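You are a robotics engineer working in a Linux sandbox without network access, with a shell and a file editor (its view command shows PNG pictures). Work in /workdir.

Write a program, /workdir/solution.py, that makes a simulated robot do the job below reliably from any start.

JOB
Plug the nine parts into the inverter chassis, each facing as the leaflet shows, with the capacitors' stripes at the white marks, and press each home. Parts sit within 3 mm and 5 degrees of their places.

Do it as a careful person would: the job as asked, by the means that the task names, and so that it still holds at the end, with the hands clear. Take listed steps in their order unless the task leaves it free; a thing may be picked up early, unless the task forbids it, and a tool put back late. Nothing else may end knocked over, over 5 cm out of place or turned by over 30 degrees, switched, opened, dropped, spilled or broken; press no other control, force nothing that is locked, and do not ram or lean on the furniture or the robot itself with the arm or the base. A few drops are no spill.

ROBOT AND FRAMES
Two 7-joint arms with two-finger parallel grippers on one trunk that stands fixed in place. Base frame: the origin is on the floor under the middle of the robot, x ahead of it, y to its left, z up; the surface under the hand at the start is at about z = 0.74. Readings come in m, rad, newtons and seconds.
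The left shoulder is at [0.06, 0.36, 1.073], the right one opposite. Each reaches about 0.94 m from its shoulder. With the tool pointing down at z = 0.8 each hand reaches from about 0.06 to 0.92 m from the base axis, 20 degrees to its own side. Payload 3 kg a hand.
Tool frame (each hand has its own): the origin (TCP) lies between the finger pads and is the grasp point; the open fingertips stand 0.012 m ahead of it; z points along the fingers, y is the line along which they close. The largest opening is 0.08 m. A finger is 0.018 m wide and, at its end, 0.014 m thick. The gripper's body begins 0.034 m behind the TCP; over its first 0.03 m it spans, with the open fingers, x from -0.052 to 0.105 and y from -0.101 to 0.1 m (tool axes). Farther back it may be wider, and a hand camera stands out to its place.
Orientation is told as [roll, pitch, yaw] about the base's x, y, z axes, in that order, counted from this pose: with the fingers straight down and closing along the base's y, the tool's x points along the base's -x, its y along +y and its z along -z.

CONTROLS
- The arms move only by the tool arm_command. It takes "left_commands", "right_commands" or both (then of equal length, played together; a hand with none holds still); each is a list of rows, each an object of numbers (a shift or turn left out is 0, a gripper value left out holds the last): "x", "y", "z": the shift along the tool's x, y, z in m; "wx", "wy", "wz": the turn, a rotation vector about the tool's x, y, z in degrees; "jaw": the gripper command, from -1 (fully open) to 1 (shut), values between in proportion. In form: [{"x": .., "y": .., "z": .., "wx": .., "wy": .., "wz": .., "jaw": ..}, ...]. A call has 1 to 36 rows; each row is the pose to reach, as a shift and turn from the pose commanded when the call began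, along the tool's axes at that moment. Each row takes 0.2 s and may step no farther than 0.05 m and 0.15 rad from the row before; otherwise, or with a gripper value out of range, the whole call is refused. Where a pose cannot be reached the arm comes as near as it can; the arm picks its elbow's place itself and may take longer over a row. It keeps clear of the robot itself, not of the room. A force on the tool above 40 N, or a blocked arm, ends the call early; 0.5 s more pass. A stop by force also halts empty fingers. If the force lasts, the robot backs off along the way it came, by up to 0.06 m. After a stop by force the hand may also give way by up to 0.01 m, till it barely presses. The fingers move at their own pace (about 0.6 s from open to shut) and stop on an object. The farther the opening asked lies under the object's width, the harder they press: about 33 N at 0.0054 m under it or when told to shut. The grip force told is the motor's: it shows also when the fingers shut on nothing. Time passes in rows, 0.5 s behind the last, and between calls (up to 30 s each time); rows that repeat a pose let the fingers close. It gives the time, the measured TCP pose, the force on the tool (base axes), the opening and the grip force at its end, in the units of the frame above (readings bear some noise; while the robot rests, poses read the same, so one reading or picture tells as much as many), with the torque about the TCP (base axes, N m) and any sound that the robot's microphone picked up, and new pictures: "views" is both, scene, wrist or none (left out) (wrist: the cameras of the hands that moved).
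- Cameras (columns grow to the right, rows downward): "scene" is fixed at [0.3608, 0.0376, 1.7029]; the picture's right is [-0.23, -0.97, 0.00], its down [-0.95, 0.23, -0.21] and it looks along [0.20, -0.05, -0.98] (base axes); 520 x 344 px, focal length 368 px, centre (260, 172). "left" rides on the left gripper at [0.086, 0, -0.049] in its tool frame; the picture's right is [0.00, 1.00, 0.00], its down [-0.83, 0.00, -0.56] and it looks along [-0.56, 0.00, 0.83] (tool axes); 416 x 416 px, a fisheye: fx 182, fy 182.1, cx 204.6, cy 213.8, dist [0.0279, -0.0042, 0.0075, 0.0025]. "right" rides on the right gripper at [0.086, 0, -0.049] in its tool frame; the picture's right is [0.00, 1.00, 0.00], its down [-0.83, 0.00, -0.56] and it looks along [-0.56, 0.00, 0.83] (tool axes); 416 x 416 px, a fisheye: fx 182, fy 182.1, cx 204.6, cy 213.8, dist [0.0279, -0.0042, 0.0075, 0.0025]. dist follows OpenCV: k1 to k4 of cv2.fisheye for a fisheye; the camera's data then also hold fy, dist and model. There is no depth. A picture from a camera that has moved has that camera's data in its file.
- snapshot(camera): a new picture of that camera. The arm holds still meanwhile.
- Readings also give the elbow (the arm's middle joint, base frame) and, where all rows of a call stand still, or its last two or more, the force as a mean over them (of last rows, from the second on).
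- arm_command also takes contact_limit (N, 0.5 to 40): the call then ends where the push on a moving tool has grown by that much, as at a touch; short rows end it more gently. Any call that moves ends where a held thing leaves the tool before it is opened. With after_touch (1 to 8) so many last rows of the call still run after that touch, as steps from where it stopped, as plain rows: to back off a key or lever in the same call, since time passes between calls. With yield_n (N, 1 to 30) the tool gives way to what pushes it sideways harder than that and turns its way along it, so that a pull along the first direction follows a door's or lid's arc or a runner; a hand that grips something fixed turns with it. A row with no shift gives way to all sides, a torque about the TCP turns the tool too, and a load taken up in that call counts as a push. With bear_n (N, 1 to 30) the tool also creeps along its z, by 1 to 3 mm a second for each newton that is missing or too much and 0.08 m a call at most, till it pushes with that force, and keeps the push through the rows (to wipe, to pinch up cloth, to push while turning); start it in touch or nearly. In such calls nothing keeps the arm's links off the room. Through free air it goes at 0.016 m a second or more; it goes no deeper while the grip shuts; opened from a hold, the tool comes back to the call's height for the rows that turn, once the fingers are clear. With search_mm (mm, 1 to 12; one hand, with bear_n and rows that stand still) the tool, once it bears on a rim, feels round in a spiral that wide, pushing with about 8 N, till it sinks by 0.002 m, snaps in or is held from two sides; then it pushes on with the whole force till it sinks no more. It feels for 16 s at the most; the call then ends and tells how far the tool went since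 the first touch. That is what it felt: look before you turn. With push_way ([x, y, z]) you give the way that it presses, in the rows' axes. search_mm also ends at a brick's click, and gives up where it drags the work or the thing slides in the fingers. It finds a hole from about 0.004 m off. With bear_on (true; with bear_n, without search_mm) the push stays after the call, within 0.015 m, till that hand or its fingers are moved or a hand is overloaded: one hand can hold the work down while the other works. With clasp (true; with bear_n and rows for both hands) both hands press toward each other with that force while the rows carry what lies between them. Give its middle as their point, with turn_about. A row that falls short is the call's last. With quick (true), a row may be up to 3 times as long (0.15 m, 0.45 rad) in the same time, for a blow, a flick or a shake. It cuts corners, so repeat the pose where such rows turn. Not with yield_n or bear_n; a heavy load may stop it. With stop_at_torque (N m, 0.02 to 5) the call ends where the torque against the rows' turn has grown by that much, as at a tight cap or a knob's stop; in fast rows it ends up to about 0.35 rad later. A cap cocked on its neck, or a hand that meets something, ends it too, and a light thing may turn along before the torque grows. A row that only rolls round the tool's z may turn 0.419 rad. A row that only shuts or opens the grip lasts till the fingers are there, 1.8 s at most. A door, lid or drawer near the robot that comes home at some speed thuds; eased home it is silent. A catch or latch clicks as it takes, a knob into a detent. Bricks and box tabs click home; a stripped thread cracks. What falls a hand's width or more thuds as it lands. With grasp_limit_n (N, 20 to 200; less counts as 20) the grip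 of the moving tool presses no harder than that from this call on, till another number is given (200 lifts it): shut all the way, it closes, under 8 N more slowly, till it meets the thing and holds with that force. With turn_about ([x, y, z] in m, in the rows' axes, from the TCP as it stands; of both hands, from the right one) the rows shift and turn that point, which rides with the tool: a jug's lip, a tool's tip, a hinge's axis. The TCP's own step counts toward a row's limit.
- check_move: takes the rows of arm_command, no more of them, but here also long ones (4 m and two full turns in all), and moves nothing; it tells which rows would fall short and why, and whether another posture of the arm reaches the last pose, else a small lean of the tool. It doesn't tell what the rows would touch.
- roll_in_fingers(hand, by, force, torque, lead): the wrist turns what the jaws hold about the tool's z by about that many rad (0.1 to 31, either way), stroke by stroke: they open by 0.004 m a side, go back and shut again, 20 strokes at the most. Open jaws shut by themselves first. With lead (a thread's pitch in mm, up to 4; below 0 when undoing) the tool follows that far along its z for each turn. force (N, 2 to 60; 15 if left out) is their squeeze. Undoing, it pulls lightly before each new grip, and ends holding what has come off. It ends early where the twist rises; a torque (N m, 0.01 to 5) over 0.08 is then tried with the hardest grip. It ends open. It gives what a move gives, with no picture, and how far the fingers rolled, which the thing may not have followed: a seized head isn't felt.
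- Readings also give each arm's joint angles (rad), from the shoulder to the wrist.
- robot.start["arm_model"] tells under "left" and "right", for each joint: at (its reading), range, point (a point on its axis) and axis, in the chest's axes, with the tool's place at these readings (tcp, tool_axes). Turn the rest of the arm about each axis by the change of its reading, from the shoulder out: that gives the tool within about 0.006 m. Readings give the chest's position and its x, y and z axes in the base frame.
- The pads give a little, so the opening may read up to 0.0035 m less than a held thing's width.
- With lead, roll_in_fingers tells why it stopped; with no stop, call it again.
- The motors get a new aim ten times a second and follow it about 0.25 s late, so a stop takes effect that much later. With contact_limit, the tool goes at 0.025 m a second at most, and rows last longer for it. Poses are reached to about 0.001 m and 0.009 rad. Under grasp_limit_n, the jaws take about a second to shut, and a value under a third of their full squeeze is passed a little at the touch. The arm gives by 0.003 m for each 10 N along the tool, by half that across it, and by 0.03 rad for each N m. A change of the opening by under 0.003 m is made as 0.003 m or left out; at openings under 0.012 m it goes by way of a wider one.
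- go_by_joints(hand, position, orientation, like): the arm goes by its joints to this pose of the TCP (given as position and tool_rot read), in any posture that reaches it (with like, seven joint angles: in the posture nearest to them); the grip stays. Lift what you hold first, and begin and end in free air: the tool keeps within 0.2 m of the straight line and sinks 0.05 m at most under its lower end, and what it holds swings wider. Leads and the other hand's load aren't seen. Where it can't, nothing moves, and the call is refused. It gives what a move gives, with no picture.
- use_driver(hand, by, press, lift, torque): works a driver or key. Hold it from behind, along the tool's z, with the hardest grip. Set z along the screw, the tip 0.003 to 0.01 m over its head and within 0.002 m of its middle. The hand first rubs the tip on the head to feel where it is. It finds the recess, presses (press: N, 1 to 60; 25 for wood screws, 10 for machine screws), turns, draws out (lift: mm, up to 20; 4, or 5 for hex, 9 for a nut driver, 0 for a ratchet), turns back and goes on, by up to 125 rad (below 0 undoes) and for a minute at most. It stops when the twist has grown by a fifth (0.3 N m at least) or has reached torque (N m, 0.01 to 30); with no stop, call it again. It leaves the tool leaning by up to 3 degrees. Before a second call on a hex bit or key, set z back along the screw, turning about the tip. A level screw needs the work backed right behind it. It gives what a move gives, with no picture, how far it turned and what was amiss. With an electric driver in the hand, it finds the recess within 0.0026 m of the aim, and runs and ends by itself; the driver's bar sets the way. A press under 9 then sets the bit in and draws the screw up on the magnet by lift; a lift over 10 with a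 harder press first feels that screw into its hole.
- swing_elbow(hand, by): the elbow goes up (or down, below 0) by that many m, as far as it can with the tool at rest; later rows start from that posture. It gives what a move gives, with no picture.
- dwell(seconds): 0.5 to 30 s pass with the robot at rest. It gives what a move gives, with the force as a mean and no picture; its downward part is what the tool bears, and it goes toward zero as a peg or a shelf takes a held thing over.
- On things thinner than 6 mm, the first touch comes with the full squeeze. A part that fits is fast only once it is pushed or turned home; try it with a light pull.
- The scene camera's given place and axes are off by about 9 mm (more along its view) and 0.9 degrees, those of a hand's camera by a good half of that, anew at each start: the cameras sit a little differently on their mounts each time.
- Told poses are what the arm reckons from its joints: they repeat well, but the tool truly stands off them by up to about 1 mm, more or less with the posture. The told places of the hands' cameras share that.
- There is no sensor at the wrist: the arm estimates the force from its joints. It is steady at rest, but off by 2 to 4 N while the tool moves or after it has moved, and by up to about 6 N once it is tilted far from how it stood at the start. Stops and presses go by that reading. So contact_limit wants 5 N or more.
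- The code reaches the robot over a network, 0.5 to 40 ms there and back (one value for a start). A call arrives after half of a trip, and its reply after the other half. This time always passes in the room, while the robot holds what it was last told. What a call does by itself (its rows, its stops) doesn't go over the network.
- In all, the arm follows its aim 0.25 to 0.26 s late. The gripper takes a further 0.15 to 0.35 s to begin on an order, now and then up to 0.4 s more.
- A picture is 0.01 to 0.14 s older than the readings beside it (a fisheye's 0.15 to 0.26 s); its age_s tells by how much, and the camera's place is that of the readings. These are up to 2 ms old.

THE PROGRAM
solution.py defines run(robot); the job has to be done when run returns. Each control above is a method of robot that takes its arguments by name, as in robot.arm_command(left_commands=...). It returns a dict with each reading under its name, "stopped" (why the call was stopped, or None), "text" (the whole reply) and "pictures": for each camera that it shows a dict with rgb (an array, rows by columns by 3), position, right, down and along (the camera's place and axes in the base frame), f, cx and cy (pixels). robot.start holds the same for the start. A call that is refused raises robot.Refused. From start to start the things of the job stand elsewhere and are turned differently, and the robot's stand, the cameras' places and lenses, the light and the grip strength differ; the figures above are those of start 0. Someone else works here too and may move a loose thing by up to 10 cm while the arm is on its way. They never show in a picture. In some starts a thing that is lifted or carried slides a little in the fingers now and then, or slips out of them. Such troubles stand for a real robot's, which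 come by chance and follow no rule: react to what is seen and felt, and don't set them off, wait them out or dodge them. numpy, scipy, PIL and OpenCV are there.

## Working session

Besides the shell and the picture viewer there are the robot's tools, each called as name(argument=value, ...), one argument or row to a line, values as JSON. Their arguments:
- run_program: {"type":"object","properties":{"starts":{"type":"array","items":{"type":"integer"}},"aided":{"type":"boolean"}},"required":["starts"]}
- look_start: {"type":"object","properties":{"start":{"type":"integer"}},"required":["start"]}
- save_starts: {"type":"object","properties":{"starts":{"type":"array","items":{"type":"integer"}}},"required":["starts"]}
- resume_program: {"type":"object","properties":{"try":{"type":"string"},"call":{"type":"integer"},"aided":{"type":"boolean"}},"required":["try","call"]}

Start 0 reads:
t: 0.0
left_position: [0.5023, 0.2472, 1.0324]
left_tool_rot: [0.0, 0.0, -0.002]
left_wrist_force: [0.0, 0.0, 0.0]
left_moment: [0.0, 0.0, 0.0]
left_width: 0.08
left_finger_force: 0.0
left_joint angles: [0.113, -0.229, 0.133, 2.428, 0.037, 0.941, 0.22]
left_elbow: [0.067, 0.3481, 1.399]
right_position: [0.613, -0.2408, 1.0133]
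right_tool_rot: [0.0, 0.0, -0.002]
right_wrist_force: [0.0, 0.0, 0.0]
right_moment: [0.0, 0.0, 0.0]
right_width: 0.08
right_finger_force: 0.1
right_joint angles: [0.126, 0.115, 0.089, 2.08, -0.012, 0.948, 0.222]
right_elbow: [0.1762, -0.3381, 1.3782]
chest position: [0.0001, -0.0001, 1.0729]
chest axes: [[1.0, -0.0004, 0.0], [0.0004, 1.0, 0.0], [0.0, 0.0, 1.0]]
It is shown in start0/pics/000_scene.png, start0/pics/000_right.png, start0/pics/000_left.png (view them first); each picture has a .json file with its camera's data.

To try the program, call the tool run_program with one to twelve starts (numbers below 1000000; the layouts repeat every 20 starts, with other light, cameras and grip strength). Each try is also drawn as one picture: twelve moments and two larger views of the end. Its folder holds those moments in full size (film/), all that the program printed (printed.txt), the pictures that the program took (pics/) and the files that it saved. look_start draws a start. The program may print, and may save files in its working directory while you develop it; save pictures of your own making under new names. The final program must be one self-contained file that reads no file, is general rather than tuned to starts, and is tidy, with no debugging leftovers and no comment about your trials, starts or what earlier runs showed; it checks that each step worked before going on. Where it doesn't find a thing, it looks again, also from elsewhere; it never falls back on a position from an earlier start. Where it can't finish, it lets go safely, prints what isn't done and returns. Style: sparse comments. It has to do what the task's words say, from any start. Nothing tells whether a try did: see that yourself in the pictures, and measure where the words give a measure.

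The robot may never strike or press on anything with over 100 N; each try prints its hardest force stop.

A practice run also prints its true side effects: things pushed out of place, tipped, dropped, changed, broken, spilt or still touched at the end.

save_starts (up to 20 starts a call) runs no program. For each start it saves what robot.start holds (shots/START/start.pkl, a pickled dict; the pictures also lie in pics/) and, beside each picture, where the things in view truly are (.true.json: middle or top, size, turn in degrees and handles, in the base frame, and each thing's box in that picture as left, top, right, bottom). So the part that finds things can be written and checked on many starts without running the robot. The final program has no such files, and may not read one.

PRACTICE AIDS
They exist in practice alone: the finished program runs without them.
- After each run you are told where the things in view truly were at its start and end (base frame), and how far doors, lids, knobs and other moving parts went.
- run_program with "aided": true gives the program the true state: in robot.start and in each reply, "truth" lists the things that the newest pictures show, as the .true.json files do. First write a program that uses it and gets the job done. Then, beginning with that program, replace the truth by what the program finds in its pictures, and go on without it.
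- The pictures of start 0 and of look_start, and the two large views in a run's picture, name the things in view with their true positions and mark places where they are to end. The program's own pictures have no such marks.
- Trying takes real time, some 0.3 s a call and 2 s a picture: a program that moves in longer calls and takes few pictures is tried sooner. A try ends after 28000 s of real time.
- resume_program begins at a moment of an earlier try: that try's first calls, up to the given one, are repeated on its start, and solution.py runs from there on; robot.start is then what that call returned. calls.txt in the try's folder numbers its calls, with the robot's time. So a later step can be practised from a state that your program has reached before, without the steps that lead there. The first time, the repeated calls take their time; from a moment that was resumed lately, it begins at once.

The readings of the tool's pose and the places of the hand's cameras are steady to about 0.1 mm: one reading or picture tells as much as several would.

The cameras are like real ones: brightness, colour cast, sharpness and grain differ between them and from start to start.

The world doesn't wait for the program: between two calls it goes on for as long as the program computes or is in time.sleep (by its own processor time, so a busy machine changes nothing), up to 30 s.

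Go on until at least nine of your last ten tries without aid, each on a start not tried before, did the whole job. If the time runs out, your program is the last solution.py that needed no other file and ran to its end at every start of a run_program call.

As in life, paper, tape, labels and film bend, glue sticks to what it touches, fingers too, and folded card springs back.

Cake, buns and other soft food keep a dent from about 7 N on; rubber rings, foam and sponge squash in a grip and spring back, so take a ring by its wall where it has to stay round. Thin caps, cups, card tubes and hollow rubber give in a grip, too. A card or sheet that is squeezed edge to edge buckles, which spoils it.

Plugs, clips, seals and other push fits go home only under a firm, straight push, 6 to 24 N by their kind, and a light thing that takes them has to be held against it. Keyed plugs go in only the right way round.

```bash
cd /workdir; ls -laR . | head -50; cat start0/pics/*.json; nproc; free -g; python3 -c "import cv2, scipy, numpy; print(cv2.__version__, scipy.__version__, numpy.__version__)"; pip list 2>/dev/null
```

```text
.:
total 16
drwxr-xr-x  4 agent agent 4096 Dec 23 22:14 .
drwxr-xr-x 22 root  root  4096 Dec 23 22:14 ..
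drwxr-xr-x  2 agent agent 4096 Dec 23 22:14 pics
drwxr-xr-x  3 agent agent 4096 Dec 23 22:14 start0

./pics:
total 8
drwxr-xr-x 2 agent agent 4096 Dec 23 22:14 .
drwxr-xr-x 4 agent agent 4096 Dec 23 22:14 ..

./start0:
total 12
drwxr-xr-x 3 agent agent 4096 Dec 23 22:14 .
drwxr-xr-x 4 agent agent 4096 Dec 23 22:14 ..
drwxr-xr-x 2 agent agent 4096 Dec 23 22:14 pics

./start0/pics:
total 760
drwxr-xr-x 2 agent agent   4096 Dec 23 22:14 .
drwxr-xr-x 3 agent agent   4096 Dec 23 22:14 ..
-rw-r--r-- 1 agent agent    272 Jan  1  1970 000_left.json
-rw-r--r-- 1 agent agent 218159 Jan  1  1970 000_left.png
-rw-r--r-- 1 agent agent    272 Jan  1  1970 000_right.json
-rw-r--r-- 1 agent agent 248113 Jan  1  1970 000_right.png
-rw-r--r-- 1 agent agent    197 Jan  1  1970 000_scene.json
-rw-r--r-- 1 agent agent 285700 Jan  1  1970 000_scene.png
{"position": [0.4167, 0.247, 1.0812], "right": [0.0019, 1.0, -0.0009], "down": [0.8278, -0.0011, 0.5611], "along": [0.5611, -0.0018, -0.8278], "f": 182.0, "cx": 204.6, "cy": 213.8, "fy": 182.1, "dist": [0.0279, -0.0042, 0.0075, 0.0025], "model": "fisheye", "age_s": 0.173}{"position": [0.527, -0.2403, 1.063], "right": [0.0025, 1.0, -0.0004], "down": [0.8272, -0.0018, 0.5618], "along": [0.5618, -0.0017, -0.8273], "f": 182.0, "cx": 204.6, "cy": 213.8, "fy": 182.1, "dist": [0.0279, -0.0042, 0.0075, 0.0025], "model": "fisheye", "age_s": 0.217}{"position": [0.3608, 0.0376, 1.7029], "right": [-0.2309, -0.973, 0.0], "down": [-0.952, 0.2259, -0.2065], "along": [0.2009, -0.0477, -0.9784], "f": 368.2, "cx": 260.0, "cy": 172.0, "age_s": 0.031}2
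               total        used        free      shared  buff/cache   available
Mem:               3           0           3           0           0           3
Swap:              0           0           0
4.12.0 1.16.1 2.3.5
```

View /workdir/start0/pics/000_scene.png

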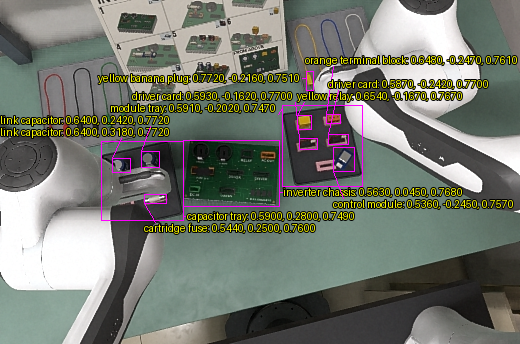

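View /workdir/start0/pics/000_right.png

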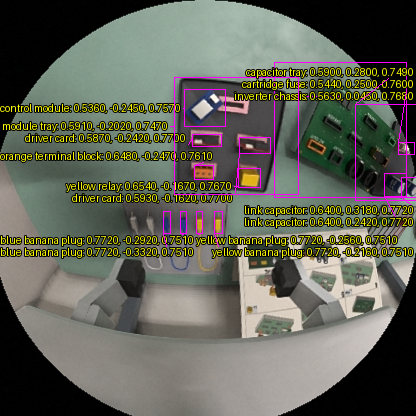

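View /workdir/start0/pics/000_left.png

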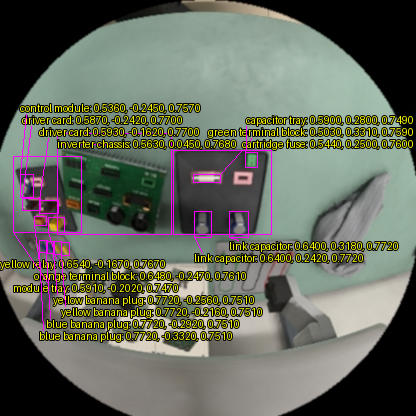

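save_starts(
  starts=[0,1,2,3,4,5,6,7,8,9,10,11,12,13,14,15,16,17,18,19],
)

```text
shots/0: start.pkl, pics/000_scene.true.json, pics/000_right.true.json, pics/000_left.true.json
shots/1: start.pkl, pics/000_scene.true.json, pics/000_right.true.json, pics/000_left.true.json
shots/2: start.pkl, pics/000_scene.true.json, pics/000_right.true.json, pics/000_left.true.json
shots/3: start.pkl, pics/000_scene.true.json, pics/000_right.true.json, pics/000_left.true.json
shots/4: start.pkl, pics/000_scene.true.json, pics/000_right.true.json, pics/000_left.true.json
shots/5: start.pkl, pics/000_scene.true.json, pics/000_right.true.json, pics/000_left.true.json
shots/6: start.pkl, pics/000_scene.true.json, pics/000_right.true.json, pics/000_left.true.json
shots/7: start.pkl, pics/000_scene.true.json, pics/000_right.true.json, pics/000_left.true.json
shots/8: start.pkl, pics/000_scene.true.json, pics/000_right.true.json, pics/000_left.true.json
shots/9: start.pkl, pics/000_scene.true.json, pics/000_right.true.json, pics/000_left.true.json
shots/10: start.pkl, pics/000_scene.true.json, pics/000_right.true.json, pics/000_left.true.json
shots/11: start.pkl, pics/000_scene.true.json, pics/000_right.true.json, pics/000_left.true.json
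shots/12: start.pkl, pics/000_scene.true.json, pics/000_right.true.json, pics/000_left.true.json
shots/13: start.pkl, pics/000_scene.true.json, pics/000_right.true.json, pics/000_left.true.json
shots/14: start.pkl, pics/000_scene.true.json, pics/000_right.true.json, pics/000_left.true.json
shots/15: start.pkl, pics/000_scene.true.json, pics/000_right.true.json, pics/000_left.true.json
shots/16: start.pkl, pics/000_scene.true.json, pics/000_right.true.json, pics/000_left.true.json
shots/17: start.pkl, pics/000_scene.true.json, pics/000_right.true.json, pics/000_left.true.json
shots/18: start.pkl, pics/000_scene.true.json, pics/000_right.true.json, pics/000_left.true.json
shots/19: start.pkl, pics/000_scene.true.json, pics/000_right.true.json, pics/000_left.true.json
```

```bash
cd /workdir; ls shots/0 shots/0/pics; cat shots/0/pics/000_scene.true.json; echo; python3 -c "
import pickle
s=pickle.load(open('shots/0/start.pkl','rb'))
for k,v in s.items():
    if k=='pictures':
        for c,p in v.items(): print(c,{a:(b.shape if hasattr(b,'shape') and a=='rgb' else b) for a,b in p.items()})
    else: print(k,v)
"
```

```text
shots/0:
pics
start.pkl

shots/0/pics:
000_left.json
000_left.png
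000_left.true.json
000_right.json
000_right.png
000_right.true.json
000_scene.json
000_scene.png
000_scene.true.json
{"time_s": 0.0, "things": [{"name": "inverter chassis", "centre": [0.563, 0.045, 0.768], "size": [0.23, 0.15, 0.056], "yaw": -107.0, "tilt": 0, "foot_top_z": [0.74, 0.796], "box": [183, 140, 279, 206]}, {"name": "link capacitor", "centre": [0.64, 0.318, 0.772], "size": [0.035, 0.035, 0.05], "yaw": -90.0, "tilt": 0, "foot_top_z": [0.747, 0.797], "box": [112, 158, 130, 172]}, {"name": "link capacitor", "centre": [0.64, 0.242, 0.772], "size": [0.035, 0.035, 0.05], "yaw": -90.0, "tilt": 0, "foot_top_z": [0.747, 0.797], "box": [141, 151, 159, 167]}, {"name": "green terminal block", "centre": [0.503, 0.331, 0.759], "size": [0.022, 0.016, 0.028], "yaw": -179.0, "tilt": 0, "foot_top_z": [0.745, 0.773]}, {"name": "cartridge fuse", "centre": [0.544, 0.25, 0.76], "size": [0.051, 0.014, 0.014], "yaw": -90.0, "tilt": 11, "foot_top_z": [0.752, 0.768], "box": [144, 194, 166, 203]}, {"name": "yellow relay", "centre": [0.654, -0.167, 0.767], "size": [0.029, 0.022, 0.041], "yaw": -94.0, "tilt": 0, "foot_top_z": [0.747, 0.788], "box": [297, 115, 311, 129]}, {"name": "orange terminal block", "centre": [0.648, -0.247, 0.761], "size": [0.033, 0.016, 0.028], "yaw": -94.0, "tilt": 0, "foot_top_z": [0.747, 0.775], "box": [326, 114, 340, 123]}, {"name": "driver card", "centre": [0.593, -0.162, 0.77], "size": [0.044, 0.011, 0.047], "yaw": -94.0, "tilt": 0, "foot_top_z": [0.747, 0.794], "box": [299, 138, 317, 149]}, {"name": "driver card", "centre": [0.587, -0.242, 0.77], "size": [0.044, 0.011, 0.047], "yaw": -94.0, "tilt": 0, "foot_top_z": [0.747, 0.794], "box": [328, 134, 348, 144]}, {"name": "control module", "centre": [0.536, -0.245, 0.757], "size": [0.056, 0.032, 0.025], "yaw":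 132.0, "tilt": 0, "foot_top_z": [0.745, 0.77], "box": [333, 147, 354, 171]}, {"name": "module tray", "centre": [0.591, -0.202, 0.747], "size": [0.18, 0.2, 0.015], "yaw": -94.0, "tilt": 0, "foot_top_z": [0.74, 0.755], "box": [282, 105, 362, 186]}, {"name": "capacitor tray", "centre": [0.59, 0.28, 0.749], "size": [0.18, 0.2, 0.018], "yaw": -90.0, "tilt": 0, "foot_top_z": [0.74, 0.758], "box": [101, 141, 183, 220]}, {"name": "yellow banana plug", "centre": [0.772, -0.256, 0.751], "size": [0.013, 0.013, 0.056], "yaw": -90.0, "tilt": 90, "foot_top_z": [0.745, 0.758]}, {"name": "yellow banana plug", "centre": [0.772, -0.216, 0.751], "size": [0.013, 0.013, 0.056], "yaw": -90.0, "tilt": 90, "foot_top_z": [0.745, 0.758], "box": [306, 71, 313, 90]}, {"name": "blue banana plug", "centre": [0.772, -0.292, 0.751], "size": [0.013, 0.013, 0.056], "yaw": -90.0, "tilt": 90, "foot_top_z": [0.745, 0.758]}, {"name": "blue banana plug", "centre": [0.772, -0.332, 0.751], "size": [0.013, 0.013, 0.056], "yaw": -90.0, "tilt": 90, "foot_top_z": [0.745, 0.758]}]}
stopped None
text t: 0.0
left_position: [0.5023, 0.2472, 1.0324]
left_tool_rot: [0.0, 0.0, -0.002]
left_wrist_force: [0.0, 0.0, 0.0]
left_moment: [0.0, 0.0, 0.0]
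left_width: 0.08
left_finger_force: 0.0
left_joint angles: [0.113, -0.229, 0.133, 2.428, 0.037, 0.941, 0.22]
left_elbow: [0.067, 0.3481, 1.399]
right_position: [0.613, -0.2408, 1.0133]
right_tool_rot: [0.0, 0.0, -0.002]
right_wrist_force: [0.0, 0.0, 0.0]
right_moment: [0.0, 0.0, 0.0]
right_width: 0.08
right_finger_force: 0.1
right_joint angles: [0.126, 0.115, 0.089, 2.08, -0.012, 0.948, 0.222]
right_elbow: [0.1762, -0.3381, 1.3782]
chest position: [0.0001, -0.0001, 1.0729]
chest axes: [[1.0, -0.0004, 0.0], [0.0004, 1.0, 0.0], [0.0, 0.0, 1.0]]
t 0.0
left_position [0.5023, 0.2472, 1.0324]
left_tool_rot [0.0, 0.0, -0.002]
left_wrist_force [0.0, 0.0, 0.0]
left_moment [0.0, 0.0, 0.0]
left_width 0.08
left_finger_force 0.0
left_joint angles [0.113, -0.229, 0.133, 2.428, 0.037, 0.941, 0.22]
left_elbow [0.067, 0.3481, 1.399]
right_position [0.613, -0.2408, 1.0133]
right_tool_rot [0.0, 0.0, -0.002]
right_wrist_force [0.0, 0.0, 0.0]
right_moment [0.0, 0.0, 0.0]
right_width 0.08
right_finger_force 0.1
right_joint angles [0.126, 0.115, 0.089, 2.08, -0.012, 0.948, 0.222]
right_elbow [0.1762, -0.3381, 1.3782]
chest position [0.0001, -0.0001, 1.0729]
chest axes [[1.0, -0.0004, 0.0], [0.0004, 1.0, 0.0], [0.0, 0.0, 1.0]]
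scene {'position': array([0.3608, 0.0376, 1.7029]), 'right': array([-0.2309, -0.973 ,  0.    ]), 'down': array([-0.952 ,  0.2259, -0.2065]), 'along': array([ 0.2009, -0.0477, -0.9784]), 'f': 368.2, 'cx': 260.0, 'cy': 172.0, 'age_s': 0.031, 'rgb': (344, 520, 3)}
right {'position': array([ 0.527 , -0.2403,  1.063 ]), 'right': array([ 2.5e-03,  1.0e+00, -4.0e-04]), 'down': array([ 0.8272, -0.0018,  0.5618]), 'along': array([ 0.5618, -0.0017, -0.8273]), 'f': 182.0, 'cx': 204.6, 'cy': 213.8, 'fy': 182.1, 'dist': array([ 0.0279, -0.0042,  0.0075,  0.0025]), 'model': 'fisheye', 'age_s': 0.217, 'rgb': (416, 416, 3)}
left {'position': array([0.4167, 0.247 , 1.0812]), 'right': array([ 1.9e-03,  1.0e+00, -9.0e-04]), 'down': array([ 0.8278, -0.0011,  0.5611]), 'along': array([ 0.5611, -0.0018, -0.8278]), 'f': 182.0, 'cx': 204.6, 'cy': 213.8, 'fy': 182.1, 'dist': array([ 0.0279, -0.0042,  0.0075,  0.0025]), 'model': 'fisheye', 'age_s': 0.173, 'rgb': (416, 416, 3)}
arm_model {'left': {'at': [0.1138, -0.22777, 0.1323, 2.42793, 0.03683, 0.94021, 0.22044], 'range': [[-2.86234, 2.86234], [-1.72788, 1.72788], [-2.86234, 2.86234], [0.10472, 3.03687], [-2.86234, 2.86234], [-0.57596, 3.12414], [-3.64774, 2.07694]], 'point': [[0.06, 0.36, 0.0], [0.06, 0.36, 0.0], [-0.0109, 0.3681, 0.3078], [0.067, 0.3482, 0.3263], [0.4163, 0.2667, 0.1664], [0.4163, 0.2667, 0.1664], [0.5022, 0.2474, 0.0593]], 'axis': [[0.0, 0.0, -1.0], [0.1135, 0.9935, 0.0], [0.2244, -0.0256, -0.9742], [0.2401, 0.9703, 0.0298], [-0.7879, 0.1769, 0.5899], [0.2191, 0.9757, 0.0], [0.0003, -0.0001, 1.0]], 'slides': [False, False, False, False, False, False, False], 'tcp': [0.5022, 0.2474, -0.0407], 'tool_axes': [[-1.0, 0.0005, 0.0003], [0.0005, 1.0, 0.0001], [-0.0003, 0.0001, -1.0]]}, 'right': {'at': [0.12584, 0.11432, 0.08866, 2.08043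, -0.01187, 0.94684, 0.22183], 'range': [[-2.86234, 2.86234], [-1.72788, 1.72788], [-2.86234, 2.86234], [0.10472, 3.03687], [-2.86234, 2.86234], [-0.57596, 3.12414], [-3.64774, 2.07694]], 'point': [[0.06, -0.36, 0.0], [0.06, -0.36, 0.0], [0.0958, -0.3555, 0.3139], [0.1758, -0.338, 0.3046], [0.5272, -0.26, 0.1473], [0.5272, -0.26, 0.1473], [0.6131, -0.2406, 0.0404]], 'axis': [[0.0, 0.0, 1.0], [-0.1256, 0.9921, 0.0], [0.1132, 0.0143, 0.9935], [-0.2124, 0.9771, 0.0101], [0.7921, 0.1782, -0.5838], [-0.2192, 0.9757, 0.0005], [0.0003, 0.0005, -1.0]], 'slides': [False, False, False, False, False, False, False], 'tcp': [0.6131, -0.2406, -0.0596], 'tool_axes': [[-1.0, 0.001, -0.0003], [0.001, 1.0, 0.0005], [0.0003, 0.0005, -1.0]]}}
```

```bash
cd /workdir; mkdir -p v; cat > up.py <<'E'
import sys,cv2
p=sys.argv[1]; s=float(sys.argv[2]); o=sys.argv[3]
im=cv2.imread(p)
if len(sys.argv)>4:
    a,b,c,d=map(int,sys.argv[4:8]); im=im[b:d,a:c]
cv2.imwrite(o,cv2.resize(im,None,fx=s,fy=s,interpolation=cv2.INTER_CUBIC))
E
python3 up.py shots/0/pics/000_scene.png 3 v/a.png; python3 up.py shots/0/pics/000_right.png 3 v/b.png
python3 - <<'E'
import cv2,numpy as np
for k in range(2):
    ims=[cv2.imread(f'shots/{i}/pics/000_scene.png') for i in range(k*10,k*10+10)]
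    ims+= [np.zeros_like(ims[0])]*2
    print([i.shape for i in ims][:2])
    cv2.imwrite(f'v/m{k}.png',np.vstack([np.hstack(ims[r*3:r*3+3]) for r in range(4)]))
import json
for i in range(20):
    th={}
    print('---',i)
    seen=[]
    for c in ['scene','left','right']:
        for t in json.load(open(f'shots/{i}/pics/000_{c}.true.json'))['things']:
            key=(t['name'],tuple(t['centre']))
            if key in seen or 'banana' in t['name']: continue
            seen.append(key); print('  ',t['name'],t['centre'],t['size'],t['yaw'],t['tilt'],t['foot_top_z'], {k:v for k,v in t.items() if k not in('name','centre','size','yaw','tilt','foot_top_z','box')} or '')
E
```

```text
[(344, 520, 3), (344, 520, 3)]
[(344, 520, 3), (344, 520, 3)]
--- 0
   inverter chassis [0.563, 0.045, 0.768] [0.23, 0.15, 0.056] -107.0 0 [0.74, 0.796] 
   link capacitor [0.64, 0.318, 0.772] [0.035, 0.035, 0.05] -90.0 0 [0.747, 0.797] 
   link capacitor [0.64, 0.242, 0.772] [0.035, 0.035, 0.05] -90.0 0 [0.747, 0.797] 
   green terminal block [0.503, 0.331, 0.759] [0.022, 0.016, 0.028] -179.0 0 [0.745, 0.773] 
   cartridge fuse [0.544, 0.25, 0.76] [0.051, 0.014, 0.014] -90.0 11 [0.752, 0.768] 
   yellow relay [0.654, -0.167, 0.767] [0.029, 0.022, 0.041] -94.0 0 [0.747, 0.788] 
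   orange terminal block [0.648, -0.247, 0.761] [0.033, 0.016, 0.028] -94.0 0 [0.747, 0.775] 
   driver card [0.593, -0.162, 0.77] [0.044, 0.011, 0.047] -94.0 0 [0.747, 0.794] 
   driver card [0.587, -0.242, 0.77] [0.044, 0.011, 0.047] -94.0 0 [0.747, 0.794] 
   control module [0.536, -0.245, 0.757] [0.056, 0.032, 0.025] 132.0 0 [0.745, 0.77] 
   module tray [0.591, -0.202, 0.747] [0.18, 0.2, 0.015] -94.0 0 [0.74, 0.755] 
   capacitor tray [0.59, 0.28, 0.749] [0.18, 0.2, 0.018] -90.0 0 [0.74, 0.758] 
--- 1
   inverter chassis [0.615, 0.153, 0.768] [0.23, 0.15, 0.056] 23.0 0 [0.74, 0.796] 
   link capacitor [0.69, 0.418, 0.772] [0.035, 0.035, 0.05] -90.0 0 [0.747, 0.797] 
   link capacitor [0.69, 0.342, 0.772] [0.035, 0.035, 0.05] -90.0 0 [0.747, 0.797] 
   green terminal block [0.498, 0.314, 0.751] [0.022, 0.016, 0.028] 37.0 90 [0.74, 0.762] 
   cartridge fuse [0.594, 0.35, 0.76] [0.051, 0.014, 0.014] -90.0 11 [0.752, 0.768] 
   yellow relay [0.682, -0.043, 0.767] [0.029, 0.022, 0.041] -92.0 0 [0.747, 0.788] 
   orange terminal block [0.679, -0.123, 0.761] [0.033, 0.016, 0.028] -92.0 0 [0.747, 0.775] 
   driver card [0.622, -0.041, 0.77] [0.044, 0.011, 0.047] -92.0 0 [0.747, 0.794] 
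   driver card [0.619, -0.121, 0.77] [0.044, 0.011, 0.047] -92.0 0 [0.747, 0.794] 
   control module [0.557, -0.031, 0.756] [0.056, 0.032, 0.025] -124.0 42 [0.736, 0.776] 
   capacitor tray [0.64, 0.38, 0.749] [0.18, 0.2, 0.018] -90.0 0 [0.74, 0.758] 
   module tray [0.621, -0.081, 0.747] [0.18, 0.2, 0.015] -92.0 0 [0.74, 0.755] 
--- 2
   inverter chassis [0.65, -0.007, 0.768] [0.23, 0.15, 0.056] -98.0 0 [0.74, 0.796] 
   link capacitor [0.69, 0.268, 0.772] [0.035, 0.035, 0.05] -90.0 0 [0.747, 0.797] 
   link capacitor [0.69, 0.192, 0.772] [0.035, 0.035, 0.05] -90.0 0 [0.747, 0.797] 
   green terminal block [0.63, 0.356, 0.748] [0.022, 0.016, 0.028] 19.0 90 [0.74, 0.756] 
   cartridge fuse [0.594, 0.2, 0.76] [0.051, 0.014, 0.014] -90.0 11 [0.752, 0.768] 
   yellow relay [0.7, -0.21, 0.767] [0.029, 0.022, 0.041] -90.0 0 [0.747, 0.788] 
   orange terminal block [0.7, -0.29, 0.761] [0.033, 0.016, 0.028] -90.0 0 [0.747, 0.775] 
   driver card [0.639, -0.21, 0.77] [0.044, 0.011, 0.047] -90.0 0 [0.747, 0.794] 
   driver card [0.639, -0.29, 0.77] [0.044, 0.011, 0.047] -90.0 0 [0.747, 0.794] 
   control module [0.554, -0.297, 0.757] [0.056, 0.032, 0.025] 95.0 0 [0.745, 0.77] 
   capacitor tray [0.64, 0.23, 0.749] [0.18, 0.2, 0.018] -90.0 0 [0.74, 0.758] 
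   module tray [0.64, -0.25, 0.747] [0.18, 0.2, 0.015] -90.0 0 [0.74, 0.755] 
--- 3
   inverter chassis [0.557, -0.04, 0.768] [0.23, 0.15, 0.056] 7.0 0 [0.74, 0.796] 
   link capacitor [0.694, 0.263, 0.772] [0.035, 0.035, 0.05] -93.0 0 [0.747, 0.797] 
   link capacitor [0.69, 0.187, 0.772] [0.035, 0.035, 0.05] -93.0 0 [0.747, 0.797] 
   green terminal block [0.565, 0.24, 0.753] [0.022, 0.016, 0.028] 137.0 90 [0.745, 0.761] 
   cartridge fuse [0.594, 0.2, 0.76] [0.051, 0.014, 0.014] -93.0 11 [0.752, 0.768] 
   yellow relay [0.7, -0.21, 0.767] [0.029, 0.022, 0.041] -90.0 0 [0.747, 0.788] 
   orange terminal block [0.7, -0.29, 0.761] [0.033, 0.016, 0.028] -90.0 0 [0.747, 0.775] 
   driver card [0.639, -0.21, 0.77] [0.044, 0.011, 0.047] -90.0 0 [0.747, 0.794] 
   driver card [0.639, -0.29, 0.77] [0.044, 0.011, 0.047] -90.0 0 [0.747, 0.794] 
   control module [0.512, -0.235, 0.751] [0.056, 0.032, 0.025] 96.0 42 [0.731, 0.771] 
   module tray [0.64, -0.25, 0.747] [0.18, 0.2, 0.015] -90.0 0 [0.74, 0.755] 
   capacitor tray [0.642, 0.228, 0.749] [0.18, 0.2, 0.018] -93.0 0 [0.74, 0.758] 
--- 4
   inverter chassis [0.53, 0.144, 0.768] [0.23, 0.15, 0.056] 13.0 0 [0.74, 0.796] 
   link capacitor [0.637, 0.43, 0.772] [0.035, 0.035, 0.05] -82.0 0 [0.747, 0.797] 
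   link capacitor [0.648, 0.355, 0.772] [0.035, 0.035, 0.05] -82.0 0 [0.747, 0.797] 
   green terminal block [0.581, 0.433, 0.759] [0.022, 0.016, 0.028] 173.0 0 [0.745, 0.773] 
   cartridge fuse [0.551, 0.35, 0.76] [0.051, 0.014, 0.014] -82.0 11 [0.752, 0.768] 
   yellow relay [0.642, -0.063, 0.767] [0.029, 0.022, 0.041] -91.0 0 [0.747, 0.788] 
   orange terminal block [0.64, -0.143, 0.761] [0.033, 0.016, 0.028] -91.0 0 [0.747, 0.775] 
   driver card [0.582, -0.061, 0.77] [0.044, 0.011, 0.047] -91.0 0 [0.747, 0.794] 
   driver card [0.58, -0.141, 0.77] [0.044, 0.011, 0.047] -91.0 0 [0.747, 0.794] 
   control module [0.521, -0.1, 0.759] [0.056, 0.032, 0.025] -91.0 0 [0.747, 0.772] 
   module tray [0.581, -0.101, 0.747] [0.18, 0.2, 0.015] -91.0 0 [0.74, 0.755] 
   capacitor tray [0.593, 0.386, 0.749] [0.18, 0.2, 0.018] -82.0 0 [0.74, 0.758] 
--- 5
   inverter chassis [0.599, -0.072, 0.768] [0.23, 0.15, 0.056] -90.0 0 [0.74, 0.796] 
   link capacitor [0.64, 0.218, 0.772] [0.035, 0.035, 0.05] -90.0 0 [0.747, 0.797] 
   link capacitor [0.64, 0.142, 0.772] [0.035, 0.035, 0.05] -90.0 0 [0.747, 0.797] 
   green terminal block [0.581, 0.248, 0.759] [0.022, 0.016, 0.028] 125.0 0 [0.745, 0.773] 
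   cartridge fuse [0.544, 0.15, 0.76] [0.051, 0.014, 0.014] -90.0 11 [0.752, 0.768] 
   yellow relay [0.659, -0.265, 0.767] [0.029, 0.022, 0.041] -89.0 0 [0.747, 0.788] 
   orange terminal block [0.66, -0.345, 0.761] [0.033, 0.016, 0.028] -89.0 0 [0.747, 0.775] 
   driver card [0.598, -0.266, 0.77] [0.044, 0.011, 0.047] -89.0 0 [0.747, 0.794] 
   driver card [0.6, -0.346, 0.77] [0.044, 0.011, 0.047] -89.0 0 [0.747, 0.794] 
   control module [0.517, -0.249, 0.757] [0.056, 0.032, 0.025] -80.0 0 [0.745, 0.77] 
   module tray [0.6, -0.306, 0.747] [0.18, 0.2, 0.015] -89.0 0 [0.74, 0.755] 
   capacitor tray [0.59, 0.18, 0.749] [0.18, 0.2, 0.018] -90.0 0 [0.74, 0.758] 
--- 6
   inverter chassis [0.638, 0.047, 0.768] [0.23, 0.15, 0.056] -92.0 0 [0.74, 0.796] 
   link capacitor [0.69, 0.318, 0.772] [0.035, 0.035, 0.05] -90.0 0 [0.747, 0.797] 
   link capacitor [0.69, 0.242, 0.772] [0.035, 0.035, 0.05] -90.0 0 [0.747, 0.797] 
   green terminal block [0.506, 0.235, 0.748] [0.022, 0.016, 0.028] 80.0 90 [0.74, 0.756] 
   cartridge fuse [0.594, 0.25, 0.76] [0.051, 0.014, 0.014] -90.0 11 [0.752, 0.768] 
   yellow relay [0.675, -0.145, 0.767] [0.029, 0.022, 0.041] -85.0 0 [0.747, 0.788] 
   orange terminal block [0.682, -0.225, 0.761] [0.033, 0.016, 0.028] -85.0 0 [0.747, 0.775] 
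   driver card [0.615, -0.151, 0.77] [0.044, 0.011, 0.047] -85.0 0 [0.747, 0.794] 
   driver card [0.622, -0.23, 0.77] [0.044, 0.011, 0.047] -85.0 0 [0.747, 0.794] 
   control module [0.546, -0.243, 0.756] [0.056, 0.032, 0.025] -74.0 42 [0.736, 0.776] 
   capacitor tray [0.64, 0.28, 0.749] [0.18, 0.2, 0.018] -90.0 0 [0.74, 0.758] 
   module tray [0.619, -0.19, 0.747] [0.18, 0.2, 0.015] -85.0 0 [0.74, 0.755] 
--- 7
   inverter chassis [0.565, 0.142, 0.768] [0.23, 0.15, 0.056] 66.0 0 [0.74, 0.796] 
   link capacitor [0.64, 0.418, 0.772] [0.035, 0.035, 0.05] -90.0 0 [0.747, 0.797] 
   link capacitor [0.64, 0.342, 0.772] [0.035, 0.035, 0.05] -90.0 0 [0.747, 0.797] 
   green terminal block [0.583, 0.384, 0.759] [0.022, 0.016, 0.028] -11.0 0 [0.745, 0.773] 
   cartridge fuse [0.544, 0.35, 0.76] [0.051, 0.014, 0.014] -90.0 11 [0.752, 0.768] 
   yellow relay [0.653, -0.063, 0.767] [0.029, 0.022, 0.041] -92.0 0 [0.747, 0.788] 
   orange terminal block [0.65, -0.143, 0.761] [0.033, 0.016, 0.028] -92.0 0 [0.747, 0.775] 
   driver card [0.592, -0.062, 0.77] [0.044, 0.011, 0.047] -92.0 0 [0.747, 0.794] 
   driver card [0.59, -0.142, 0.77] [0.044, 0.011, 0.047] -92.0 0 [0.747, 0.794] 
   control module [0.512, -0.139, 0.757] [0.056, 0.032, 0.025] 117.0 0 [0.745, 0.77] 
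   module tray [0.592, -0.102, 0.747] [0.18, 0.2, 0.015] -92.0 0 [0.74, 0.755] 
--- 8
   inverter chassis [0.516, -0.011, 0.768] [0.23, 0.15, 0.056] 124.0 0 [0.74, 0.796] 
   link capacitor [0.64, 0.268, 0.772] [0.035, 0.035, 0.05] -90.0 0 [0.747, 0.797] 
   link capacitor [0.64, 0.192, 0.772] [0.035, 0.035, 0.05] -90.0 0 [0.747, 0.797] 
   green terminal block [0.544, 0.302, 0.756] [0.022, 0.016, 0.028] -169.0 90 [0.745, 0.767] 
   cartridge fuse [0.544, 0.2, 0.76] [0.051, 0.014, 0.014] -90.0 11 [0.752, 0.768] 
   yellow relay [0.65, -0.21, 0.767] [0.029, 0.022, 0.041] -90.0 0 [0.747, 0.788] 
   orange terminal block [0.65, -0.29, 0.761] [0.033, 0.016, 0.028] -90.0 0 [0.747, 0.775] 
   driver card [0.589, -0.21, 0.77] [0.044, 0.011, 0.047] -90.0 0 [0.747, 0.794] 
   driver card [0.589, -0.29, 0.77] [0.044, 0.011, 0.047] -90.0 0 [0.747, 0.794] 
   control module [0.554, -0.203, 0.757] [0.056, 0.032, 0.025] -88.0 0 [0.745, 0.77] 
   module tray [0.59, -0.25, 0.747] [0.18, 0.2, 0.015] -90.0 0 [0.74, 0.755] 
   capacitor tray [0.59, 0.23, 0.749] [0.18, 0.2, 0.018] -90.0 0 [0.74, 0.758] 
--- 9
   inverter chassis [0.584, 0.09, 0.768] [0.23, 0.15, 0.056] -162.0 0 [0.74, 0.796] 
   link capacitor [0.74, 0.368, 0.772] [0.035, 0.035, 0.05] -90.0 0 [0.747, 0.797] 
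   link capacitor [0.74, 0.292, 0.772] [0.035, 0.035, 0.05] -90.0 0 [0.747, 0.797] 
   green terminal block [0.693, 0.433, 0.754] [0.022, 0.016, 0.028] 24.0 0 [0.74, 0.768] 
   cartridge fuse [0.644, 0.3, 0.76] [0.051, 0.014, 0.014] -90.0 11 [0.752, 0.768] 
   yellow relay [0.748, -0.105, 0.767] [0.029, 0.022, 0.041] -84.0 0 [0.747, 0.788] 
   orange terminal block [0.756, -0.185, 0.761] [0.033, 0.016, 0.028] -84.0 0 [0.747, 0.775] 
   driver card [0.688, -0.112, 0.77] [0.044, 0.011, 0.047] -84.0 0 [0.747, 0.794] 
   driver card [0.696, -0.191, 0.77] [0.044, 0.011, 0.047] -84.0 0 [0.747, 0.794] 
   control module [0.588, -0.217, 0.752] [0.056, 0.032, 0.025] 109.0 0 [0.74, 0.765] 
   module tray [0.692, -0.152, 0.747] [0.18, 0.2, 0.015] -84.0 0 [0.74, 0.755] 
   capacitor tray [0.69, 0.33, 0.749] [0.18, 0.2, 0.018] -90.0 0 [0.74, 0.758] 
--- 10
   inverter chassis [0.571, 0.141, 0.768] [0.23, 0.15, 0.056] -17.0 0 [0.74, 0.796] 
   link capacitor [0.632, 0.408, 0.772] [0.035, 0.035, 0.05] -94.0 0 [0.747, 0.797] 
   link capacitor [0.627, 0.332, 0.772] [0.035, 0.035, 0.05] -94.0 0 [0.747, 0.797] 
   green terminal block [0.51, 0.443, 0.759] [0.022, 0.016, 0.028] 74.0 0 [0.745, 0.773] 
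   cartridge fuse [0.532, 0.346, 0.76] [0.051, 0.014, 0.014] -94.0 11 [0.752, 0.768] 
   yellow relay [0.65, -0.051, 0.767] [0.029, 0.022, 0.041] -93.0 0 [0.747, 0.788] 
   orange terminal block [0.646, -0.131, 0.761] [0.033, 0.016, 0.028] -93.0 0 [0.747, 0.775] 
   driver card [0.59, -0.049, 0.77] [0.044, 0.011, 0.047] -93.0 0 [0.747, 0.794] 
   driver card [0.586, -0.128, 0.77] [0.044, 0.011, 0.047] -93.0 0 [0.747, 0.794] 
   control module [0.513, -0.037, 0.757] [0.056, 0.032, 0.025] -48.0 0 [0.745, 0.77] 
   capacitor tray [0.58, 0.373, 0.749] [0.18, 0.2, 0.018] -94.0 0 [0.74, 0.758] 
   module tray [0.588, -0.089, 0.747] [0.18, 0.2, 0.015] -93.0 0 [0.74, 0.755] 
--- 11
   inverter chassis [0.647, 0.109, 0.768] [0.23, 0.15, 0.056] 169.0 0 [0.74, 0.796] 
   link capacitor [0.74, 0.418, 0.772] [0.035, 0.035, 0.05] -90.0 0 [0.747, 0.797] 
   link capacitor [0.74, 0.342, 0.772] [0.035, 0.035, 0.05] -90.0 0 [0.747, 0.797] 
   green terminal block [0.711, 0.507, 0.754] [0.022, 0.016, 0.028] -78.0 0 [0.74, 0.768] 
   cartridge fuse [0.644, 0.35, 0.76] [0.051, 0.014, 0.014] -90.0 11 [0.752, 0.768] 
   yellow relay [0.75, -0.06, 0.767] [0.029, 0.022, 0.041] -90.0 0 [0.747, 0.788] 
   orange terminal block [0.75, -0.14, 0.761] [0.033, 0.016, 0.028] -90.0 0 [0.747, 0.775] 
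   driver card [0.689, -0.06, 0.77] [0.044, 0.011, 0.047] -90.0 0 [0.747, 0.794] 
   driver card [0.689, -0.14, 0.77] [0.044, 0.011, 0.047] -90.0 0 [0.747, 0.794] 
   control module [0.606, -0.165, 0.758] [0.056, 0.032, 0.025] -75.0 19 [0.741, 0.774] 
   module tray [0.69, -0.1, 0.747] [0.18, 0.2, 0.015] -90.0 0 [0.74, 0.755] 
   capacitor tray [0.69, 0.38, 0.749] [0.18, 0.2, 0.018] -90.0 0 [0.74, 0.758] 
--- 12
   inverter chassis [0.488, 0.117, 0.768] [0.23, 0.15, 0.056] -18.0 0 [0.74, 0.796] 
   link capacitor [0.631, 0.418, 0.772] [0.035, 0.035, 0.05] -88.0 0 [0.747, 0.797] 
   link capacitor [0.633, 0.342, 0.772] [0.035, 0.035, 0.05] -88.0 0 [0.747, 0.797] 
   green terminal block [0.573, 0.502, 0.754] [0.022, 0.016, 0.028] -150.0 0 [0.74, 0.768] 
   cartridge fuse [0.537, 0.348, 0.76] [0.051, 0.014, 0.014] -88.0 11 [0.752, 0.768] 
   yellow relay [0.636, -0.064, 0.767] [0.029, 0.022, 0.041] -91.0 0 [0.747, 0.788] 
   orange terminal block [0.634, -0.144, 0.761] [0.033, 0.016, 0.028] -91.0 0 [0.747, 0.775] 
   driver card [0.576, -0.063, 0.77] [0.044, 0.011, 0.047] -91.0 0 [0.747, 0.794] 
   driver card [0.574, -0.143, 0.77] [0.044, 0.011, 0.047] -91.0 0 [0.747, 0.794] 
   control module [0.498, -0.15, 0.757] [0.056, 0.032, 0.025] 59.0 0 [0.745, 0.77] 
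   capacitor tray [0.582, 0.379, 0.749] [0.18, 0.2, 0.018] -88.0 0 [0.74, 0.758] 
   module tray [0.575, -0.103, 0.747] [0.18, 0.2, 0.015] -91.0 0 [0.74, 0.755] 
--- 13
   inverter chassis [0.599, 0.025, 0.768] [0.23, 0.15, 0.056] 24.0 0 [0.74, 0.796] 
   link capacitor [0.64, 0.318, 0.772] [0.035, 0.035, 0.05] -90.0 0 [0.747, 0.797] 
   link capacitor [0.64, 0.242, 0.772] [0.035, 0.035, 0.05] -90.0 0 [0.747, 0.797] 
   green terminal block [0.593, 0.407, 0.754] [0.022, 0.016, 0.028] 128.0 0 [0.74, 0.768] 
   cartridge fuse [0.544, 0.25, 0.76] [0.051, 0.014, 0.014] -90.0 11 [0.752, 0.768] 
   yellow relay [0.65, -0.16, 0.767] [0.029, 0.022, 0.041] -90.0 0 [0.747, 0.788] 
   orange terminal block [0.65, -0.24, 0.761] [0.033, 0.016, 0.028] -90.0 0 [0.747, 0.775] 
   driver card [0.589, -0.16, 0.77] [0.044, 0.011, 0.047] -90.0 0 [0.747, 0.794] 
   driver card [0.589, -0.24, 0.77] [0.044, 0.011, 0.047] -90.0 0 [0.747, 0.794] 
   control module [0.54, -0.14, 0.757] [0.056, 0.032, 0.025] -112.0 0 [0.745, 0.77] 
   module tray [0.59, -0.2, 0.747] [0.18, 0.2, 0.015] -90.0 0 [0.74, 0.755] 
   capacitor tray [0.59, 0.28, 0.749] [0.18, 0.2, 0.018] -90.0 0 [0.74, 0.758] 
--- 14
   inverter chassis [0.539, -0.057, 0.768] [0.23, 0.15, 0.056] 71.0 0 [0.74, 0.796] 
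   link capacitor [0.69, 0.218, 0.772] [0.035, 0.035, 0.05] -90.0 0 [0.747, 0.797] 
   link capacitor [0.69, 0.142, 0.772] [0.035, 0.035, 0.05] -90.0 0 [0.747, 0.797] 
   green terminal block [0.635, 0.282, 0.754] [0.022, 0.016, 0.028] -14.0 0 [0.74, 0.768] 
   cartridge fuse [0.594, 0.15, 0.76] [0.051, 0.014, 0.014] -90.0 11 [0.752, 0.768] 
   yellow relay [0.7, -0.26, 0.767] [0.029, 0.022, 0.041] -90.0 0 [0.747, 0.788] 
   orange terminal block [0.7, -0.34, 0.761] [0.033, 0.016, 0.028] -90.0 0 [0.747, 0.775] 
   driver card [0.639, -0.26, 0.77] [0.044, 0.011, 0.047] -90.0 0 [0.747, 0.794] 
   driver card [0.639, -0.34, 0.77] [0.044, 0.011, 0.047] -90.0 0 [0.747, 0.794] 
   control module [0.56, -0.336, 0.757] [0.056, 0.032, 0.025] 178.0 0 [0.745, 0.77] 
   module tray [0.64, -0.3, 0.747] [0.18, 0.2, 0.015] -90.0 0 [0.74, 0.755] 
   capacitor tray [0.64, 0.18, 0.749] [0.18, 0.2, 0.018] -90.0 0 [0.74, 0.758] 
--- 15
   inverter chassis [0.589, 0.057, 0.768] [0.23, 0.15, 0.056] -89.0 0 [0.74, 0.796] 
   link capacitor [0.64, 0.318, 0.772] [0.035, 0.035, 0.05] -90.0 0 [0.747, 0.797] 
   link capacitor [0.64, 0.242, 0.772] [0.035, 0.035, 0.05] -90.0 0 [0.747, 0.797] 
   green terminal block [0.607, 0.402, 0.754] [0.022, 0.016, 0.028] -13.0 0 [0.74, 0.768] 
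   cartridge fuse [0.544, 0.25, 0.76] [0.051, 0.014, 0.014] -90.0 11 [0.752, 0.768] 
   yellow relay [0.656, -0.168, 0.767] [0.029, 0.022, 0.041] -95.0 0 [0.747, 0.788] 
   orange terminal block [0.65, -0.248, 0.761] [0.033, 0.016, 0.028] -95.0 0 [0.747, 0.775] 
   driver card [0.596, -0.163, 0.77] [0.044, 0.011, 0.047] -95.0 0 [0.747, 0.794] 
   driver card [0.59, -0.243, 0.77] [0.044, 0.011, 0.047] -95.0 0 [0.747, 0.794] 
   control module [0.522, -0.246, 0.756] [0.056, 0.032, 0.025] -67.0 42 [0.736, 0.776] 
   capacitor tray [0.59, 0.28, 0.749] [0.18, 0.2, 0.018] -90.0 0 [0.74, 0.758] 
   module tray [0.593, -0.203, 0.747] [0.18, 0.2, 0.015] -95.0 0 [0.74, 0.755] 
--- 16
   inverter chassis [0.536, 0.004, 0.768] [0.23, 0.15, 0.056] 14.0 0 [0.74, 0.796] 
   link capacitor [0.677, 0.264, 0.772] [0.035, 0.035, 0.05] -90.0 0 [0.747, 0.797] 
   link capacitor [0.677, 0.188, 0.772] [0.035, 0.035, 0.05] -90.0 0 [0.747, 0.797] 
   green terminal block [0.639, 0.244, 0.759] [0.022, 0.016, 0.028] 90.0 0 [0.745, 0.773] 
   cartridge fuse [0.581, 0.196, 0.76] [0.051, 0.014, 0.014] -90.0 11 [0.752, 0.768] 
   yellow relay [0.7, -0.21, 0.767] [0.029, 0.022, 0.041] -90.0 0 [0.747, 0.788] 
   orange terminal block [0.7, -0.29, 0.761] [0.033, 0.016, 0.028] -90.0 0 [0.747, 0.775] 
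   driver card [0.639, -0.21, 0.77] [0.044, 0.011, 0.047] -90.0 0 [0.747, 0.794] 
   driver card [0.639, -0.29, 0.77] [0.044, 0.011, 0.047] -90.0 0 [0.747, 0.794] 
   control module [0.533, -0.263, 0.752] [0.056, 0.032, 0.025] 90.0 0 [0.74, 0.765] 
   capacitor tray [0.627, 0.226, 0.749] [0.18, 0.2, 0.018] -90.0 0 [0.74, 0.758] 
   module tray [0.64, -0.25, 0.747] [0.18, 0.2, 0.015] -90.0 0 [0.74, 0.755] 
--- 17
   inverter chassis [0.607, 0.086, 0.768] [0.23, 0.15, 0.056] 176.0 0 [0.74, 0.796] 
   link capacitor [0.64, 0.318, 0.772] [0.035, 0.035, 0.05] -90.0 0 [0.747, 0.797] 
   link capacitor [0.64, 0.242, 0.772] [0.035, 0.035, 0.05] -90.0 0 [0.747, 0.797] 
   green terminal block [0.592, 0.214, 0.759] [0.022, 0.016, 0.028] -40.0 0 [0.745, 0.773] 
   cartridge fuse [0.544, 0.25, 0.76] [0.051, 0.014, 0.014] -90.0 11 [0.752, 0.768] 
   yellow relay [0.642, -0.164, 0.767] [0.029, 0.022, 0.041] -98.0 0 [0.747, 0.788] 
   orange terminal block [0.631, -0.243, 0.761] [0.033, 0.016, 0.028] -98.0 0 [0.747, 0.775] 
   driver card [0.582, -0.156, 0.77] [0.044, 0.011, 0.047] -98.0 0 [0.747, 0.794] 
   driver card [0.571, -0.235, 0.77] [0.044, 0.011, 0.047] -98.0 0 [0.747, 0.794] 
   control module [0.532, -0.232, 0.756] [0.056, 0.032, 0.025] -119.0 42 [0.736, 0.776] 
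   capacitor tray [0.59, 0.28, 0.749] [0.18, 0.2, 0.018] -90.0 0 [0.74, 0.758] 
   module tray [0.577, -0.195, 0.747] [0.18, 0.2, 0.015] -98.0 0 [0.74, 0.755] 
--- 18
   inverter chassis [0.513, -0.009, 0.768] [0.23, 0.15, 0.056] 178.0 0 [0.74, 0.796] 
   link capacitor [0.645, 0.272, 0.772] [0.035, 0.035, 0.05] -88.0 0 [0.747, 0.797] 
   link capacitor [0.648, 0.196, 0.772] [0.035, 0.035, 0.05] -88.0 0 [0.747, 0.797] 
   green terminal block [0.477, 0.267, 0.754] [0.022, 0.016, 0.028] -149.0 0 [0.74, 0.768] 
   cartridge fuse [0.551, 0.201, 0.76] [0.051, 0.014, 0.014] -88.0 11 [0.752, 0.768] 
   yellow relay [0.646, -0.219, 0.767] [0.029, 0.022, 0.041] -95.0 0 [0.747, 0.788] 
   orange terminal block [0.639, -0.299, 0.761] [0.033, 0.016, 0.028] -95.0 0 [0.747, 0.775] 
   driver card [0.586, -0.214, 0.77] [0.044, 0.011, 0.047] -95.0 0 [0.747, 0.794] 
   driver card [0.579, -0.293, 0.77] [0.044, 0.011, 0.047] -95.0 0 [0.747, 0.794] 
   control module [0.505, -0.301, 0.757] [0.056, 0.032, 0.025] -127.0 0 [0.745, 0.77] 
   capacitor tray [0.597, 0.232, 0.749] [0.18, 0.2, 0.018] -88.0 0 [0.74, 0.758] 
--- 19
   inverter chassis [0.605, 0.137, 0.768] [0.23, 0.15, 0.056] -69.0 0 [0.74, 0.796] 
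   link capacitor [0.74, 0.418, 0.772] [0.035, 0.035, 0.05] -90.0 0 [0.747, 0.797] 
   link capacitor [0.74, 0.342, 0.772] [0.035, 0.035, 0.05] -90.0 0 [0.747, 0.797] 
   green terminal block [0.587, 0.481, 0.754] [0.022, 0.016, 0.028] 10.0 0 [0.74, 0.768] 
   cartridge fuse [0.644, 0.35, 0.76] [0.051, 0.014, 0.014] -90.0 11 [0.752, 0.768] 
   yellow relay [0.75, -0.06, 0.767] [0.029, 0.022, 0.041] -90.0 0 [0.747, 0.788] 
   orange terminal block [0.75, -0.14, 0.761] [0.033, 0.016, 0.028] -90.0 0 [0.747, 0.775] 
   driver card [0.689, -0.06, 0.77] [0.044, 0.011, 0.047] -90.0 0 [0.747, 0.794] 
   driver card [0.689, -0.14, 0.77] [0.044, 0.011, 0.047] -90.0 0 [0.747, 0.794] 
   control module [0.633, -0.161, 0.757] [0.056, 0.032, 0.025] -131.0 0 [0.745, 0.77] 
   module tray [0.69, -0.1, 0.747] [0.18, 0.2, 0.015] -90.0 0 [0.74, 0.755] 
   capacitor tray [0.69, 0.38, 0.749] [0.18, 0.2, 0.018] -90.0 0 [0.74, 0.758] 
```

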